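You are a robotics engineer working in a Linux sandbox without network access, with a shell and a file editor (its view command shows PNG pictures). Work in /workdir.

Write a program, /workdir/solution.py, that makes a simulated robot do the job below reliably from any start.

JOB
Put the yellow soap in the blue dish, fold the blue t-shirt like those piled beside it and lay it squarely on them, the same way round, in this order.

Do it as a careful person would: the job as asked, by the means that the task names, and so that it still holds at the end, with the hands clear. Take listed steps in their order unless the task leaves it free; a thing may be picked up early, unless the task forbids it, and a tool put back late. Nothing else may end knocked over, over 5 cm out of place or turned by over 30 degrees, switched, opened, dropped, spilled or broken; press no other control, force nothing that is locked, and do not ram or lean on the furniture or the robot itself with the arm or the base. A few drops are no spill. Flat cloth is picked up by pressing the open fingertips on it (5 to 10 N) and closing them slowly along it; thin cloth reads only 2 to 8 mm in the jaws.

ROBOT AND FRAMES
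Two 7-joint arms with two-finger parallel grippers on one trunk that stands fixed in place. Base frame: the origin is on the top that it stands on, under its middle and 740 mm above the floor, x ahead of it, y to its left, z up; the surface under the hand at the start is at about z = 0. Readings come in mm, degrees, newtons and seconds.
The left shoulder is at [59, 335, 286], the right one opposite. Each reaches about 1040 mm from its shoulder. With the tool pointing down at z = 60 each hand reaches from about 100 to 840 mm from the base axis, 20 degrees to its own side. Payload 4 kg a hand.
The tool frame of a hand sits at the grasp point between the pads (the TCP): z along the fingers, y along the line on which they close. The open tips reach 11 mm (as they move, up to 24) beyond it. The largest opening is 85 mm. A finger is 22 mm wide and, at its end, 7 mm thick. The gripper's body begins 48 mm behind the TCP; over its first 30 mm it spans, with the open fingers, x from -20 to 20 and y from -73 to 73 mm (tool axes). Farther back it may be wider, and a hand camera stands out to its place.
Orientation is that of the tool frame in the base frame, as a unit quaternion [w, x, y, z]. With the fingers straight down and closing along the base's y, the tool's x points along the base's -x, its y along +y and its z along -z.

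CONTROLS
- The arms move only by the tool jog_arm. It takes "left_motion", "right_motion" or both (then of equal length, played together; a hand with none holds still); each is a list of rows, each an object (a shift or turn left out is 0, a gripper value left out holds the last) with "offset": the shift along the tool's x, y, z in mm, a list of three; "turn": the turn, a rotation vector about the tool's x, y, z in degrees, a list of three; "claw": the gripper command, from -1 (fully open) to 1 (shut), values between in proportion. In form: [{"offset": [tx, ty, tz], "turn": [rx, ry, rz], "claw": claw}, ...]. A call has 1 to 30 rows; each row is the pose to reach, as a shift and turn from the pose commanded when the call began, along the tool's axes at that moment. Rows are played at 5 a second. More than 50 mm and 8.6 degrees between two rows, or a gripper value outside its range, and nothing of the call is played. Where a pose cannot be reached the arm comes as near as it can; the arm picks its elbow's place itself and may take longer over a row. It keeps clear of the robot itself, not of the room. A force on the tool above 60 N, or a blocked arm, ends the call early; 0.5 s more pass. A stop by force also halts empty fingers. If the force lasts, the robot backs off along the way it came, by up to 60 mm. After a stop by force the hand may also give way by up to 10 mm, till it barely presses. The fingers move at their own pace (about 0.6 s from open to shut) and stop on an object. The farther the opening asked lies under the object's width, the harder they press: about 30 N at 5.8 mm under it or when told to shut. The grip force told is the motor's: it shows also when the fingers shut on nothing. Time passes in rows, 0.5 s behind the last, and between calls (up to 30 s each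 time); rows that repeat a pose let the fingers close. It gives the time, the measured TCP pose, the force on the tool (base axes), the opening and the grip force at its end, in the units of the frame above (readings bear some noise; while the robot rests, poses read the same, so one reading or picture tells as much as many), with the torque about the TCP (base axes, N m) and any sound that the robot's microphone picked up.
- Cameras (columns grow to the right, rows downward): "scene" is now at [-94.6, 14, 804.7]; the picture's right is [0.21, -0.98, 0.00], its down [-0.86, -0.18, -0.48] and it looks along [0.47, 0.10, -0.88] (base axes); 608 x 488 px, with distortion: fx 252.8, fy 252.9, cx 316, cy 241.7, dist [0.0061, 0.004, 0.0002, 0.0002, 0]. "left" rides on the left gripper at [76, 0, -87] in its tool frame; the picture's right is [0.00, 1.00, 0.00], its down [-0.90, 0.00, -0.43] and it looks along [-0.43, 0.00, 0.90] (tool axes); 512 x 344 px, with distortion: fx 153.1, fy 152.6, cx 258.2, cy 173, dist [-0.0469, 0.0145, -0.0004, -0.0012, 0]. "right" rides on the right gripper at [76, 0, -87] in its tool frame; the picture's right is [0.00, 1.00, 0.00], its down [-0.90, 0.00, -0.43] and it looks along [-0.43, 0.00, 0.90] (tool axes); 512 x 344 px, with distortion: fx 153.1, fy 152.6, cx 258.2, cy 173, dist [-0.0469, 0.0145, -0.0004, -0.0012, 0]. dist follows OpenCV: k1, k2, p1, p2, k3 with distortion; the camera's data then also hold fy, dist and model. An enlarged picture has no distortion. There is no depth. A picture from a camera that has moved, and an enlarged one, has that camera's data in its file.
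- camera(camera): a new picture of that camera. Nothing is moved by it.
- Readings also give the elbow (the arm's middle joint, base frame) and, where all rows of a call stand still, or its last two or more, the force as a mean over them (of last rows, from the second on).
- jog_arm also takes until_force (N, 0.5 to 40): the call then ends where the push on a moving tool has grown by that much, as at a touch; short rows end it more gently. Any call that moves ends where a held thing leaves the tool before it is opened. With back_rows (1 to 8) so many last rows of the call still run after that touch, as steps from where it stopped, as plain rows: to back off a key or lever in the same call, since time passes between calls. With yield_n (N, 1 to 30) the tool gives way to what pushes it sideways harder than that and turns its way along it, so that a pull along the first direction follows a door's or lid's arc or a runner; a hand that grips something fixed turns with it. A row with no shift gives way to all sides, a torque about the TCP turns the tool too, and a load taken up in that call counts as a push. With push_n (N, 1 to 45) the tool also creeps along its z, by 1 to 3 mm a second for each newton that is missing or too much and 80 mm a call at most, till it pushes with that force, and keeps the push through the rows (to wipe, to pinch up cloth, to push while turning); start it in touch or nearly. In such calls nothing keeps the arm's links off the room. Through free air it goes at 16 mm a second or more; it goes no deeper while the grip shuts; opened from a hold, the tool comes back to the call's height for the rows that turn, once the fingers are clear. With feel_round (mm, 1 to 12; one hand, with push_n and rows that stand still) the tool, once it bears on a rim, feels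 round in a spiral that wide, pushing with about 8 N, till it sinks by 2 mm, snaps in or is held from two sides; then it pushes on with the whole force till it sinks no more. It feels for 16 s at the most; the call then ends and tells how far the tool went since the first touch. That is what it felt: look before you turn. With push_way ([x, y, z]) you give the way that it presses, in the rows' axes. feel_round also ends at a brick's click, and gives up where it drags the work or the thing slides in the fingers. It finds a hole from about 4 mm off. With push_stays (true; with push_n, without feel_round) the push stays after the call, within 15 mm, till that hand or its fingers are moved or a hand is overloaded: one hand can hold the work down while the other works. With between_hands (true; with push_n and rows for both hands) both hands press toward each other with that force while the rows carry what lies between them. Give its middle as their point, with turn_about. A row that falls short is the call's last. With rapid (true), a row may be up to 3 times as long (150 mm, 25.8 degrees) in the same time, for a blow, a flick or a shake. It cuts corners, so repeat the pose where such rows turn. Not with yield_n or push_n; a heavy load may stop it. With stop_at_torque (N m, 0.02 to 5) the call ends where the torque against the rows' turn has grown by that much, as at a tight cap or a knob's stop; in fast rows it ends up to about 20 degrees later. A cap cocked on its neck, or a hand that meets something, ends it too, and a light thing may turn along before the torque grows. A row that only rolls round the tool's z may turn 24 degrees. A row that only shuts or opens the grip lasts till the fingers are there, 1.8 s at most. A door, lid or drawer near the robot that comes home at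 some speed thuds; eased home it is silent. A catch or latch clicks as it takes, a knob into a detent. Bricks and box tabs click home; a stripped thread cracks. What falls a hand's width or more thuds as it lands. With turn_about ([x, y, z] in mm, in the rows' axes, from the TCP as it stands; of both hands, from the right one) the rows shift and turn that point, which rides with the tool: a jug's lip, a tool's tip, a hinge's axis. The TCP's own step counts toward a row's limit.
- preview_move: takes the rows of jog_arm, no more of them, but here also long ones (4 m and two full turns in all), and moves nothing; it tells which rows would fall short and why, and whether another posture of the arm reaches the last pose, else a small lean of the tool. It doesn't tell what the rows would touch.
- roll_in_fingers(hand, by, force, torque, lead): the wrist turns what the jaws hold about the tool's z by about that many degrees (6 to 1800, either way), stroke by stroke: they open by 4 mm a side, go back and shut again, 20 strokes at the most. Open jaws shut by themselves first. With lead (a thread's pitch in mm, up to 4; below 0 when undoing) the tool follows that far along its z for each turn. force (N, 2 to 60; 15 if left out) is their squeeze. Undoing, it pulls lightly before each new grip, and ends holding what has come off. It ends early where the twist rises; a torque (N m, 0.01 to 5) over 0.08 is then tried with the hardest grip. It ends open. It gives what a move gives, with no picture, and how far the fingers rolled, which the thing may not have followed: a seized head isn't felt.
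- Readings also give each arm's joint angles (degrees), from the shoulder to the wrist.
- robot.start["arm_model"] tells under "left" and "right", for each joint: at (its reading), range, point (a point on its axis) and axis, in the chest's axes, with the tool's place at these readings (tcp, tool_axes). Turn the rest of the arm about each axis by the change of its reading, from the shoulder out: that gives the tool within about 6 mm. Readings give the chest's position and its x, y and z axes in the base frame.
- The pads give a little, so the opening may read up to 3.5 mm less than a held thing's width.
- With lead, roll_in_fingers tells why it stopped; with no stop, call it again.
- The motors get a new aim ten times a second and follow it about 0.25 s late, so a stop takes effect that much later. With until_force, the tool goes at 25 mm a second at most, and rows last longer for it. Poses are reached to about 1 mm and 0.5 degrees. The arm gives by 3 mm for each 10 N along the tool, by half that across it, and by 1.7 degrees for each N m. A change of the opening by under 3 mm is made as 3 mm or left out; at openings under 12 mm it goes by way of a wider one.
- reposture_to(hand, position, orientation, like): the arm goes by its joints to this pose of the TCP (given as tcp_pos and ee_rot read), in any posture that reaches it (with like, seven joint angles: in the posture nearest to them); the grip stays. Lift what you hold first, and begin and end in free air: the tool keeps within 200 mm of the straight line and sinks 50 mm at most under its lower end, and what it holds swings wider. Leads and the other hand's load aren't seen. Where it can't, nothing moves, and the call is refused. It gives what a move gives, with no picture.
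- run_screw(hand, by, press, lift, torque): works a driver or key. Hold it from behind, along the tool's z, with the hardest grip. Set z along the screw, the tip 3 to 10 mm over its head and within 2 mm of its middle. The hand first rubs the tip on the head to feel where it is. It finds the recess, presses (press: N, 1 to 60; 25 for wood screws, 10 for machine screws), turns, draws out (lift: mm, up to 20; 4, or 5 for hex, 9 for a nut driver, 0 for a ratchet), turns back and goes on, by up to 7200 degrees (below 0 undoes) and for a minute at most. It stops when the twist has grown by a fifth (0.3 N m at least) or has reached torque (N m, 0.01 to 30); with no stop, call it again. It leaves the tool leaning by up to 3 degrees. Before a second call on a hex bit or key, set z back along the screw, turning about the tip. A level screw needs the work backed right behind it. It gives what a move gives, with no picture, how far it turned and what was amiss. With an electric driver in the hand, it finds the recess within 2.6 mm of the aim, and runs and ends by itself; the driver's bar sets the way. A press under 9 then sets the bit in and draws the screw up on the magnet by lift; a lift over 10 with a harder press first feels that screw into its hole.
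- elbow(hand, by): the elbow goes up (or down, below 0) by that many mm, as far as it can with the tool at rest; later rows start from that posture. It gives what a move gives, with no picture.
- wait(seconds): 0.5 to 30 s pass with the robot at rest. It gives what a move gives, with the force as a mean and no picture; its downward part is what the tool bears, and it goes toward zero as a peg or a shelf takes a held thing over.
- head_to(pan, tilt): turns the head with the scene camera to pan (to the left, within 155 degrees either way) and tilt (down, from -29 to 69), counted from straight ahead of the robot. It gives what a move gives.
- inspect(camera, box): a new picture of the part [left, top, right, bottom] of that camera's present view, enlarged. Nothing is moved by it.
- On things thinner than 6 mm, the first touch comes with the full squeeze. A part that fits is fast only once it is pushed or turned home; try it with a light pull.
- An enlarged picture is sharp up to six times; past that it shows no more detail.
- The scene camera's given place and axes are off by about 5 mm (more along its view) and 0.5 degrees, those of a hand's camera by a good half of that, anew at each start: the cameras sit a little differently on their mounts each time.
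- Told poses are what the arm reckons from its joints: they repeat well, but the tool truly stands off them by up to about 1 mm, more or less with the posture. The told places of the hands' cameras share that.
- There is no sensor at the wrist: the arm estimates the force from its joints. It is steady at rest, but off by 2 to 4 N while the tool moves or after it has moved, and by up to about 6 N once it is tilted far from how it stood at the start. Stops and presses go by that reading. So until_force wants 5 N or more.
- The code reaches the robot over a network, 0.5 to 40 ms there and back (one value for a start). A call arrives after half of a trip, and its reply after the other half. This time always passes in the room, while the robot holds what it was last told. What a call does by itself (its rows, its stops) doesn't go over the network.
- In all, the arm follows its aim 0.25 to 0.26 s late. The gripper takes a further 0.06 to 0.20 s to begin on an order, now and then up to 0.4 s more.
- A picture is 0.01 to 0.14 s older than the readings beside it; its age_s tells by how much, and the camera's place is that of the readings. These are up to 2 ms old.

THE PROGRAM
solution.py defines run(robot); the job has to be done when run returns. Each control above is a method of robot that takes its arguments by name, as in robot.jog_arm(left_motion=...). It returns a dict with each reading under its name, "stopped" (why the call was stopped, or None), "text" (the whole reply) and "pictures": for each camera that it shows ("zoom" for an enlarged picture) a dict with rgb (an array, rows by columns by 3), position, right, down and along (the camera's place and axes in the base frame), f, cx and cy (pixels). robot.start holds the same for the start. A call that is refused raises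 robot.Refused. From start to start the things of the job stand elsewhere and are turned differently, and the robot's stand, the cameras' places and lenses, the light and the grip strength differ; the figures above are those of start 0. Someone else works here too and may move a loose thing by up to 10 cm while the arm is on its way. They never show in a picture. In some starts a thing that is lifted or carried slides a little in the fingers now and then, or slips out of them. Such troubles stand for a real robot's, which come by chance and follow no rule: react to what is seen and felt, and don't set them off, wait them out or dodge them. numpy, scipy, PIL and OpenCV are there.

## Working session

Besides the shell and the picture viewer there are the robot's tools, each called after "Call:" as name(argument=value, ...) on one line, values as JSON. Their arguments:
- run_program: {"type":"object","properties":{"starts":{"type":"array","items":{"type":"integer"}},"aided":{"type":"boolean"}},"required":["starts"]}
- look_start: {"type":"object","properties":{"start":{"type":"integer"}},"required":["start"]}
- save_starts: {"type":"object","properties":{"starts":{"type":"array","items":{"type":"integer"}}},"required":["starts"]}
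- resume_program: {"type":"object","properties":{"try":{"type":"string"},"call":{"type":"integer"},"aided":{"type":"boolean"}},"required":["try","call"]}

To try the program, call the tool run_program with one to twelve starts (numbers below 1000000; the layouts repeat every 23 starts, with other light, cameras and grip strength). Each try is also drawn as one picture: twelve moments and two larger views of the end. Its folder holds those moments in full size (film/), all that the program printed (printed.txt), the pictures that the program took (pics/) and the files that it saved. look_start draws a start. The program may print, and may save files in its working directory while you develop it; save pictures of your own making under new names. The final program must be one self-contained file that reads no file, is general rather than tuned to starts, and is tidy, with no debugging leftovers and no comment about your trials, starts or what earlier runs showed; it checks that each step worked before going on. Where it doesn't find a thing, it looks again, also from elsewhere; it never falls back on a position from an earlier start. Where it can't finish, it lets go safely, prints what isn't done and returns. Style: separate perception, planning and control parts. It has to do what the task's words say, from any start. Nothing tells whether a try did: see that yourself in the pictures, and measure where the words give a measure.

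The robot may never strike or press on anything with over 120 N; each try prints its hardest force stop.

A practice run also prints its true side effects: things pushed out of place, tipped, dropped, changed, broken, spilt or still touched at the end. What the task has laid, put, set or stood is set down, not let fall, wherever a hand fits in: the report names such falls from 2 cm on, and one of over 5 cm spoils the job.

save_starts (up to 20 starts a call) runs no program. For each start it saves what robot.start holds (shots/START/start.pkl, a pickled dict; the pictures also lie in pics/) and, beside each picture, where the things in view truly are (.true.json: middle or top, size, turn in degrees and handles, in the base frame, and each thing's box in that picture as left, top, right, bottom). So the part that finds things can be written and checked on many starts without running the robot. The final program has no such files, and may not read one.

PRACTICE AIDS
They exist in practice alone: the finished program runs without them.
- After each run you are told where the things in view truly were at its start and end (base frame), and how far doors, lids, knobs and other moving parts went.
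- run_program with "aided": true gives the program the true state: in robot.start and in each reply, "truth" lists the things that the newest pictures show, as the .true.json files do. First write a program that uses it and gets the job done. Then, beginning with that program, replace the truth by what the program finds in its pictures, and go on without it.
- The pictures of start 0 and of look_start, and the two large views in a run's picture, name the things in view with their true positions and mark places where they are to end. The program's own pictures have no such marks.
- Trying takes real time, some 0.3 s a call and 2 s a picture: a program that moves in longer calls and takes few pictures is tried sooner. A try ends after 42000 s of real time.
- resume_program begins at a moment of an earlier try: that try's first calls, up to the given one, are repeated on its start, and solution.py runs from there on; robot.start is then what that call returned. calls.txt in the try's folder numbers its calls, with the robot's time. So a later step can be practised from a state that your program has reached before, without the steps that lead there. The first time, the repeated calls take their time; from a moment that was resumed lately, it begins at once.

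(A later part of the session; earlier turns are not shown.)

Call:
run_program(starts=[260,261,262,263,264,265,266,267,268,269,270,271])

```text
start 260: the program ran to its end; ended at 375 s after 134 calls; force stops 0; side effects: none; picture: runs/051_start260/film.png
truly, at the start (base frame, mm): yellow soap middle [416.0, 295.0, 15.0], turned 83.0 degrees; stain soap dish top [495.0, 470.0, 4.0], turned 90.0 degrees; blue t-shirt middle [301.0, -31.0, 2.0], its own corners (two of the hem, then the upper outer ends) [[547.0, 170.0, 2.0], [573.0, -194.0, 3.0], [194.0, -313.0, 3.0], [155.0, 234.0, 3.0]], the middle of its top edge [78.0, -46.0, 2.0], 100% lying open; blue dish middle [495.0, 470.0, 11.0], turned 90.0 degrees; folded red t-shirt middle [263.0, 469.0, 31.0], turned 83.0 degrees; folded white t-shirt middle [266.0, 483.0, 10.0], turned 81.0 degrees
truly, at the end (base frame, mm): yellow soap middle [494.0, 467.0, 19.0], turned -180.0 degrees; stain soap dish top [495.0, 470.0, 4.0], turned 90.0 degrees; blue t-shirt middle [271.0, 469.0, 56.0], its own corners (two of the hem, then the upper outer ends) [[161.0, 425.0, 62.0], [164.0, 535.0, 47.0], [227.0, 418.0, 55.0], [212.0, 512.0, 59.0]], the middle of its top edge [154.0, 498.0, 43.0], 27% lying open; folded red t-shirt middle [263.0, 469.0, 31.0], turned 83.0 degrees; blue dish middle [495.0, 470.0, 11.0], turned 90.0 degrees; folded white t-shirt middle [266.0, 483.0, 10.0], turned 81.0 degrees

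start 261: the program ran to its end; ended at 372 s after 137 calls; force stops 0; side effects: none; picture: runs/051_start261/film.png
truly, at the start (base frame, mm): yellow soap middle [451.0, 337.0, 15.0], turned 118.0 degrees; stain soap dish top [495.0, 570.0, 4.0], turned 90.0 degrees; blue t-shirt middle [301.0, 69.0, 2.0], its own corners (two of the hem, then the upper outer ends) [[547.0, 269.0, 2.0], [573.0, -94.0, 3.0], [193.0, -213.0, 3.0], [155.0, 334.0, 3.0]], the middle of its top edge [78.0, 54.0, 2.0], 100% lying open; blue dish middle [495.0, 570.0, 11.0], turned 90.0 degrees; folded red t-shirt middle [261.0, 531.0, 31.0], turned 104.0 degrees; folded white t-shirt middle [259.0, 533.0, 10.0], turned 101.0 degrees
truly, at the end (base frame, mm): yellow soap middle [493.0, 569.0, 19.0], turned 180.0 degrees; stain soap dish top [494.0, 570.0, 4.0], turned 90.0 degrees; blue t-shirt middle [275.0, 533.0, 56.0], its own corners (two of the hem, then the upper outer ends) [[181.0, 447.0, 49.0], [146.0, 567.0, 46.0], [227.0, 481.0, 71.0], [214.0, 572.0, 51.0]], the middle of its top edge [164.0, 491.0, 44.0], 26% lying open; folded red t-shirt middle [261.0, 531.0, 31.0], turned 104.0 degrees; folded white t-shirt middle [259.0, 533.0, 10.0], turned 101.0 degrees; blue dish middle [494.0, 570.0, 11.0], turned 90.0 degrees

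start 262: the program ran to its end; ended at 357 s after 122 calls; force stops 0; side effects: none; picture: runs/051_start262/film.png
truly, at the start (base frame, mm): yellow soap middle [403.0, 355.0, 15.0], turned 93.0 degrees; stain soap dish top [495.0, 570.0, 4.0], turned 90.0 degrees; blue t-shirt middle [301.0, 69.0, 2.0], its own corners (two of the hem, then the upper outer ends) [[547.0, 270.0, 2.0], [573.0, -94.0, 3.0], [194.0, -213.0, 3.0], [155.0, 334.0, 3.0]], the middle of its top edge [78.0, 54.0, 2.0], 100% lying open; blue dish middle [495.0, 570.0, 11.0], turned 90.0 degrees; folded red t-shirt middle [249.0, 512.0, 31.0], turned 86.0 degrees; folded white t-shirt middle [251.0, 524.0, 10.0], turned 84.0 degrees
truly, at the end (base frame, mm): yellow soap middle [498.0, 567.0, 19.0], turned -180.0 degrees; stain soap dish top [496.0, 570.0, 4.0], turned 90.0 degrees; blue t-shirt middle [265.0, 515.0, 57.0], its own corners (two of the hem, then the upper outer ends) [[152.0, 492.0, 51.0], [181.0, 553.0, 47.0], [222.0, 470.0, 62.0], [235.0, 581.0, 66.0]], the middle of its top edge [140.0, 532.0, 43.0], 26% lying open; folded red t-shirt middle [249.0, 512.0, 31.0], turned 86.0 degrees; folded white t-shirt middle [251.0, 524.0, 10.0], turned 84.0 degrees; blue dish middle [496.0, 570.0, 11.0], turned 90.0 degrees

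start 263: the program ran to its end; ended at 358 s after 121 calls; force stops 0; side effects: none; picture: runs/051_start263/film.png
truly, at the start (base frame, mm): yellow soap middle [436.0, 415.0, 15.0], turned 83.0 degrees; stain soap dish top [495.0, 570.0, 4.0], turned 90.0 degrees; blue t-shirt middle [301.0, 69.0, 2.0], its own corners (two of the hem, then the upper outer ends) [[547.0, 269.0, 2.0], [573.0, -94.0, 3.0], [193.0, -213.0, 3.0], [155.0, 334.0, 3.0]], the middle of its top edge [78.0, 54.0, 2.0], 100% lying open; blue dish middle [495.0, 570.0, 11.0], turned 90.0 degrees; folded red t-shirt middle [210.0, 531.0, 31.0], turned 91.0 degrees; folded white t-shirt middle [212.0, 539.0, 10.0], turned 88.0 degrees
truly, at the end (base frame, mm): yellow soap middle [494.0, 568.0, 19.0], turned -180.0 degrees; stain soap dish top [495.0, 570.0, 4.0], turned 90.0 degrees; blue t-shirt middle [216.0, 535.0, 56.0], its own corners (two of the hem, then the upper outer ends) [[102.0, 489.0, 51.0], [127.0, 589.0, 48.0], [160.0, 498.0, 67.0], [165.0, 583.0, 54.0]], the middle of its top edge [93.0, 539.0, 42.0], 26% lying open; blue dish middle [495.0, 570.0, 11.0], turned 90.0 degrees; folded red t-shirt middle [210.0, 531.0, 31.0], turned 91.0 degrees; folded white t-shirt middle [212.0, 539.0, 10.0], turned 88.0 degrees

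start 264: the program ran to its end; ended at 363 s after 121 calls; force stops 0; side effects: none; picture: runs/051_start264/film.png
truly, at the start (base frame, mm): yellow soap middle [480.0, 402.0, 15.0], turned 113.0 degrees; stain soap dish top [495.0, 570.0, 4.0], turned 90.0 degrees; blue t-shirt middle [301.0, 69.0, 2.0], its own corners (two of the hem, then the upper outer ends) [[547.0, 270.0, 2.0], [573.0, -94.0, 3.0], [194.0, -213.0, 3.0], [155.0, 334.0, 3.0]], the middle of its top edge [78.0, 54.0, 2.0], 100% lying open; folded red t-shirt middle [252.0, 528.0, 31.0], turned 95.0 degrees; folded white t-shirt middle [250.0, 533.0, 10.0], turned 92.0 degrees; blue dish middle [495.0, 570.0, 11.0], turned 90.0 degrees
truly, at the end (base frame, mm): yellow soap middle [496.0, 567.0, 19.0], turned 180.0 degrees; stain soap dish top [495.0, 570.0, 4.0], turned 90.0 degrees; blue t-shirt middle [260.0, 533.0, 57.0], its own corners (two of the hem, then the upper outer ends) [[158.0, 476.0, 50.0], [174.0, 567.0, 52.0], [206.0, 490.0, 71.0], [212.0, 587.0, 69.0]], the middle of its top edge [131.0, 521.0, 41.0], 27% lying open; folded red t-shirt middle [252.0, 528.0, 31.0], turned 95.0 degrees; folded white t-shirt middle [250.0, 533.0, 10.0], turned 92.0 degrees; blue dish middle [495.0, 570.0, 11.0], turned 90.0 degrees

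start 265: the program ran to its end; ended at 354 s after 121 calls; force stops 0; side effects: none; picture: runs/051_start265/film.png
truly, at the start (base frame, mm): yellow soap middle [507.0, 430.0, 15.0], turned 118.0 degrees; stain soap dish top [495.0, 570.0, 4.0], turned 90.0 degrees; blue t-shirt middle [301.0, 69.0, 2.0], its own corners (two of the hem, then the upper outer ends) [[547.0, 269.0, 2.0], [573.0, -94.0, 3.0], [193.0, -213.0, 3.0], [155.0, 334.0, 3.0]], the middle of its top edge [78.0, 54.0, 2.0], 100% lying open; folded red t-shirt middle [243.0, 542.0, 31.0], turned 67.0 degrees; folded white t-shirt middle [248.0, 545.0, 10.0], turned 65.0 degrees; blue dish middle [495.0, 570.0, 11.0], turned 90.0 degrees
truly, at the end (base frame, mm): yellow soap middle [494.0, 567.0, 19.0], turned -179.0 degrees; stain soap dish top [495.0, 570.0, 4.0], turned 90.0 degrees; blue t-shirt middle [250.0, 540.0, 55.0], its own corners (two of the hem, then the upper outer ends) [[136.0, 557.0, 51.0], [183.0, 637.0, 46.0], [195.0, 515.0, 64.0], [219.0, 618.0, 57.0]], the middle of its top edge [137.0, 589.0, 42.0], 27% lying open; folded red t-shirt middle [243.0, 542.0, 31.0], turned 67.0 degrees; blue dish middle [495.0, 570.0, 11.0], turned 90.0 degrees; folded white t-shirt middle [248.0, 545.0, 10.0], turned 65.0 degrees

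start 266: the program ran to its end; ended at 355 s after 122 calls; force stops 0; side effects: none; picture: runs/051_start266/film.png
truly, at the start (base frame, mm): yellow soap middle [497.0, 339.0, 15.0], turned 123.0 degrees; stain soap dish top [495.0, 570.0, 4.0], turned 90.0 degrees; blue t-shirt middle [301.0, 69.0, 2.0], its own corners (two of the hem, then the upper outer ends) [[547.0, 269.0, 2.0], [573.0, -94.0, 3.0], [193.0, -213.0, 3.0], [155.0, 334.0, 3.0]], the middle of its top edge [78.0, 54.0, 2.0], 100% lying open; blue dish middle [495.0, 570.0, 11.0], turned 90.0 degrees; folded red t-shirt middle [253.0, 561.0, 31.0], turned 60.0 degrees; folded white t-shirt middle [258.0, 562.0, 10.0], turned 57.0 degrees
truly, at the end (base frame, mm): yellow soap middle [495.0, 569.0, 19.0], turned -180.0 degrees; stain soap dish top [495.0, 570.0, 4.0], turned 90.0 degrees; blue t-shirt middle [260.0, 560.0, 55.0], its own corners (two of the hem, then the upper outer ends) [[128.0, 578.0, 49.0], [215.0, 674.0, 46.0], [196.0, 546.0, 66.0], [253.0, 631.0, 61.0]], the middle of its top edge [160.0, 632.0, 43.0], 27% lying open; folded red t-shirt middle [253.0, 561.0, 31.0], turned 60.0 degrees; blue dish middle [495.0, 570.0, 11.0], turned 90.0 degrees; folded white t-shirt middle [258.0, 562.0, 10.0], turned 57.0 degrees

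start 267: the program ran to its end; ended at 367 s after 123 calls; force stops 0; side effects: none; picture: runs/051_start267/film.png
truly, at the start (base frame, mm): yellow soap middle [470.0, 434.0, 15.0], turned 75.0 degrees; stain soap dish top [495.0, 570.0, 4.0], turned 90.0 degrees; blue t-shirt middle [301.0, 69.0, 2.0], its own corners (two of the hem, then the upper outer ends) [[547.0, 270.0, 2.0], [573.0, -94.0, 3.0], [194.0, -213.0, 3.0], [155.0, 334.0, 3.0]], the middle of its top edge [78.0, 54.0, 2.0], 100% lying open; blue dish middle [495.0, 570.0, 11.0], turned 90.0 degrees; folded red t-shirt middle [219.0, 522.0, 31.0], turned 105.0 degrees; folded white t-shirt middle [217.0, 524.0, 10.0], turned 102.0 degrees
truly, at the end (base frame, mm): yellow soap middle [497.0, 572.0, 19.0], turned 180.0 degrees; stain soap dish top [496.0, 570.0, 4.0], turned 90.0 degrees; blue t-shirt middle [231.0, 528.0, 57.0], its own corners (two of the hem, then the upper outer ends) [[156.0, 455.0, 51.0], [134.0, 556.0, 45.0], [192.0, 468.0, 70.0], [175.0, 572.0, 62.0]], the middle of its top edge [99.0, 498.0, 40.0], 27% lying open; folded red t-shirt middle [219.0, 522.0, 31.0], turned 105.0 degrees; blue dish middle [496.0, 570.0, 11.0], turned 90.0 degrees; folded white t-shirt middle [217.0, 524.0, 10.0], turned 102.0 degrees

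start 268: the program ran to its end; ended at 348 s after 123 calls; force stops 0; side effects: none; picture: runs/051_start268/film.png
truly, at the start (base frame, mm): yellow soap middle [362.0, 315.0, 15.0], turned 124.0 degrees; stain soap dish top [495.0, 570.0, 4.0], turned 90.0 degrees; blue t-shirt middle [301.0, 69.0, 2.0], its own corners (two of the hem, then the upper outer ends) [[547.0, 269.0, 2.0], [573.0, -94.0, 3.0], [193.0, -213.0, 3.0], [155.0, 334.0, 3.0]], the middle of its top edge [78.0, 54.0, 2.0], 100% lying open; blue dish middle [495.0, 570.0, 11.0], turned 90.0 degrees; folded red t-shirt middle [268.0, 560.0, 31.0], turned 70.0 degrees; folded white t-shirt middle [272.0, 565.0, 10.0], turned 67.0 degrees
truly, at the end (base frame, mm): yellow soap middle [491.0, 570.0, 19.0], turned 180.0 degrees; stain soap dish top [493.0, 570.0, 4.0], turned 90.0 degrees; blue t-shirt middle [276.0, 560.0, 55.0], its own corners (two of the hem, then the upper outer ends) [[153.0, 555.0, 49.0], [194.0, 648.0, 46.0], [213.0, 525.0, 61.0], [258.0, 636.0, 55.0]], the middle of its top edge [162.0, 615.0, 43.0], 27% lying open; folded red t-shirt middle [268.0, 560.0, 31.0], turned 70.0 degrees; blue dish middle [493.0, 570.0, 11.0], turned 90.0 degrees; folded white t-shirt middle [272.0, 565.0, 10.0], turned 67.0 degrees

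start 269: the program ran to its end; ended at 370 s after 133 calls; force stops 0; side effects: none; picture: runs/051_start269/film.png
truly, at the start (base frame, mm): yellow soap middle [478.0, 393.0, 15.0], turned 86.0 degrees; stain soap dish top [495.0, 570.0, 4.0], turned 90.0 degrees; blue t-shirt middle [301.0, 69.0, 2.0], its own corners (two of the hem, then the upper outer ends) [[547.0, 269.0, 2.0], [573.0, -94.0, 3.0], [193.0, -213.0, 3.0], [155.0, 334.0, 3.0]], the middle of its top edge [78.0, 54.0, 2.0], 100% lying open; blue dish middle [495.0, 570.0, 11.0], turned 90.0 degrees; folded red t-shirt middle [227.0, 518.0, 31.0], turned 84.0 degrees; folded white t-shirt middle [230.0, 531.0, 10.0], turned 81.0 degrees
truly, at the end (base frame, mm): yellow soap middle [495.0, 567.0, 19.0], turned 179.0 degrees; stain soap dish top [495.0, 570.0, 4.0], turned 90.0 degrees; blue t-shirt middle [236.0, 516.0, 58.0], its own corners (two of the hem, then the upper outer ends) [[133.0, 481.0, 61.0], [154.0, 561.0, 49.0], [186.0, 474.0, 73.0], [201.0, 555.0, 58.0]], the middle of its top edge [114.0, 533.0, 43.0], 26% lying open; folded red t-shirt middle [227.0, 518.0, 31.0], turned 84.0 degrees; blue dish middle [495.0, 570.0, 11.0], turned 90.0 degrees; folded white t-shirt middle [230.0, 531.0, 10.0], turned 81.0 degrees

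start 270: the program ran to its end; ended at 353 s after 121 calls; force stops 0; side effects: none; picture: runs/051_start270/film.png
truly, at the start (base frame, mm): yellow soap middle [522.0, 422.0, 15.0], turned 103.0 degrees; stain soap dish top [495.0, 570.0, 4.0], turned 90.0 degrees; blue t-shirt middle [301.0, 69.0, 2.0], its own corners (two of the hem, then the upper outer ends) [[547.0, 269.0, 2.0], [573.0, -94.0, 3.0], [193.0, -213.0, 3.0], [155.0, 334.0, 3.0]], the middle of its top edge [78.0, 54.0, 2.0], 100% lying open; folded red t-shirt middle [247.0, 552.0, 31.0], turned 113.0 degrees; blue dish middle [495.0, 570.0, 11.0], turned 90.0 degrees; folded white t-shirt middle [244.0, 558.0, 10.0], turned 111.0 degrees
truly, at the end (base frame, mm): yellow soap middle [488.0, 570.0, 19.0], turned 179.0 degrees; stain soap dish top [491.0, 570.0, 4.0], turned 89.0 degrees; blue t-shirt middle [250.0, 556.0, 56.0], its own corners (two of the hem, then the upper outer ends) [[168.0, 460.0, 47.0], [133.0, 578.0, 44.0], [209.0, 491.0, 62.0], [188.0, 595.0, 62.0]], the middle of its top edge [139.0, 508.0, 43.0], 26% lying open; folded red t-shirt middle [247.0, 552.0, 31.0], turned 113.0 degrees; blue dish middle [491.0, 570.0, 11.0], turned 89.0 degrees; folded white t-shirt middle [244.0, 558.0, 10.0], turned 111.0 degrees

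start 271: the program ran to its end; ended at 352 s after 121 calls; force stops 0; side effects: none; picture: runs/051_start271/film.png
truly, at the start (base frame, mm): yellow soap middle [520.0, 395.0, 15.0], turned 102.0 degrees; stain soap dish top [495.0, 570.0, 4.0], turned 90.0 degrees; blue t-shirt middle [301.0, 69.0, 2.0], its own corners (two of the hem, then the upper outer ends) [[547.0, 270.0, 2.0], [573.0, -94.0, 3.0], [194.0, -213.0, 3.0], [155.0, 334.0, 3.0]], the middle of its top edge [78.0, 54.0, 2.0], 100% lying open; folded red t-shirt middle [238.0, 541.0, 31.0], turned 101.0 degrees; folded white t-shirt middle [235.0, 543.0, 10.0], turned 99.0 degrees; blue dish middle [495.0, 570.0, 11.0], turned 90.0 degrees
truly, at the end (base frame, mm): yellow soap middle [494.0, 568.0, 19.0], turned -180.0 degrees; stain soap dish top [494.0, 570.0, 4.0], turned 90.0 degrees; blue t-shirt middle [252.0, 541.0, 57.0], its own corners (two of the hem, then the upper outer ends) [[162.0, 483.0, 46.0], [168.0, 560.0, 46.0], [198.0, 496.0, 71.0], [204.0, 580.0, 62.0]], the middle of its top edge [131.0, 513.0, 44.0], 26% lying open; folded red t-shirt middle [238.0, 541.0, 31.0], turned 101.0 degrees; blue dish middle [494.0, 570.0, 11.0], turned 90.0 degrees; folded white t-shirt middle [235.0, 543.0, 10.0], turned 99.0 degrees
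```

```bash
cd /workdir && md5sum solution.py && python dev/chk2.py 051 260 261 262 263 264 265 266 267 268 269 270 271; python dev/shape.py 051
```

```text
583ab2320d1371628ebe86b524aad88e  solution.py
260 pile [242, 218] low [-6, -1] high [7, 2] size [12, 3] fit [242, 210] [4, -3] yaw 0 stick 7 None
261 pile [237, 215] low [-1, -7] high [16, -1] size [17, 6] fit [232, 205] [-2, -5] yaw 2 stick 8 None
262 pile [234, 213] low [1, 9] high [15, 1] size [14, -8] fit [235, 194] [5, -14] yaw -3 stick 4 None
263 pile [232, 210] low [-5, 1] high [9, 13] size [14, 12] fit [240, 204] [9, -4] yaw -1 stick 11 None
264 pile [235, 217] low [-7, 9] high [6, 3] size [13, -7] fit [241, 201] [9, -11] yaw -1 stick 6 None
265 pile [235, 212] low [-5, 4] high [7, 6] size [13, 2] fit [238, 201] [6, -7] yaw -2 stick 7 None
266 pile [235, 212] low [-9, 9] high [6, 7] size [15, -1] fit [239, 201] [6, -8] yaw -2 stick 6 None
267 pile [237, 215] low [-8, 3] high [12, -2] size [19, -4] fit [246, 198] [12, -12] yaw 1 stick 9 None
268 pile [235, 211] low [-6, 5] high [4, 0] size [10, -5] fit [237, 196] [5, -11] yaw -2 stick 8 None
269 pile [239, 215] low [0, 1] high [6, -2] size [6, -3] fit [238, 204] [3, -6] yaw 0 stick 5 None
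270 pile [232, 211] low [-5, 2] high [0, 0] size [5, -2] fit [229, 196] [0, -10] yaw -2 stick 8 None
271 pile [239, 217] low [-7, 3] high [14, -5] size [22, -8] fit [249, 203] [14, -8] yaw 0 stick 3 None
051 260    198    213    219     11      9      0      7     89      7     12      3
051 261    187    208    220     22     11      2      8     86     16     17      6
051 262    193    195    194     -5      6     -3      4     91     15     14     -8
051 263    198    205    218      8     12     -1     11     87     13     14     12
051 264    195    201    209      5      8     -1      6     90      9     13     -7
051 265    190    201    213      8     15     -2      7     87      7     13      2
051 266    188    201    209      3     18     -2      6     88      9     15     -1
051 267    190    205    199      2      7      1      9     88     12     19     -4
051 268    186    197    205      3     15     -2      8     89      6     10     -5
051 269    194    207    209     10      5      0      5     91      6      6     -3
051 270    182    197    207     10     14     -2      8     87      5      5     -2
051 271    202    206    205     -1      3      0      3     90     14     22     -8
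         wfold   wmid   wcol flareR flareL   skew  stick   fill   edge   dlen   dwid
mean     192.1  203.0  208.9    6.4   10.4   -0.7    6.9   88.7    9.9   13.3   -1.3
sd         5.6    5.0    7.5    6.8    4.4    1.4    2.0    1.5    3.9    4.7    5.8
```

```bash
cd /workdir && cat dev/fin.py; cat dev/chk2.py; ls runs/051_start260
```

```text
"""fin.py RUN starts: the last picture of each try as a top view in the frame of the pile as last seen"""
import sys; sys.path.insert(0,'/workdir/dev')
from chk2 import last_views
from cl import *
ims=[]; size,rad=380,170
for s in sys.argv[2:]:
    shirt,pile=last_views(sys.argv[1],s); im,px=crop(shirt.view.picture,pile.box.origin,pile.box.yaw,57,rad,size/2/rad); im=cv2.resize(im,(size,size))
    g=im.astype(np.float32); m=np.percentile(g[size//3:2*size//3,size//3:2*size//3,1],70); im=np.clip(255*(g/m*0.8)**1.6,0,255).astype(np.uint8)
    for q in pile.patch.outline[::4]: cv2.circle(im,px(np.r_[q,0]),0,(0,255,0),-1)
    cv2.putText(im,s,(2,14),0,.5,(255,255,0)); ims.append(im)
while len(ims)%4: ims.append(ims[0]*0)
cv2.imwrite('/workdir/dev/m.png',np.vstack([np.hstack(ims[i:i+4]) for i in range(0,len(ims),4)])[:,:,::-1])
"""chk2.py RUN starts: find_fault on the saved pictures (works for unaided runs too)"""
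import sys, glob, json, pickle
sys.path.insert(0,'/workdir/dev')
exec(open('/workdir/src/a_geometry.py').read()+open('/workdir/src/b_perception.py').read()+open('/workdir/dev/extra.py').read())
r=lambda x: np.round(x).astype(int).tolist()
def load(f):
    p=json.load(open(f[:-3]+'json')); p['rgb']=cv2.imread(f)[:,:,::-1].copy(); return p
def last_views(run,s):
    fs=[f for f in sorted(glob.glob(f'/workdir/runs/{run}_start{s}/pics/*.png')) if f.endswith(('left.png','right.png')) and '/000_' not in f]
    shirt=find_cloth(TopView(load(fs[-1]),[],57))
    for f in fs[::-1][1:]:
        pile=find_pile(TopView(load(f),[],31))
        if pile and pile.patch.whole: return shirt,pile
if __name__=='__main__':
  for s in sys.argv[2:]:
    shirt,pile=last_views(sys.argv[1],s); b=fit_packet(shirt.patch,pile.box.yaw); o=shirt.patch.outline
    E=pile.box.extents(pile.patch.outline); low,high=pile.box.extents(o)-E
    print(s,'pile',r(E[1]-E[0]),'low',r(low),'high',r(high),'size',r(high-low),'fit',r([b.length,b.width]),r([b.length-pile.box.length,b.width-pile.box.width]),'yaw',r(b.yaw-pile.box.yaw),'stick',r(b.outside(o[b.local(o)[:,0]>-b.length/2]).max()),find_fault(shirt,pile))
calls.txt
film
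film.png
pics
printed.txt
solution.py
```

```bash
cd /workdir && python dev/fin.py 051 260 261 262 263 264 265 266 267 268 269 270 271
```

```text
(no output)
```

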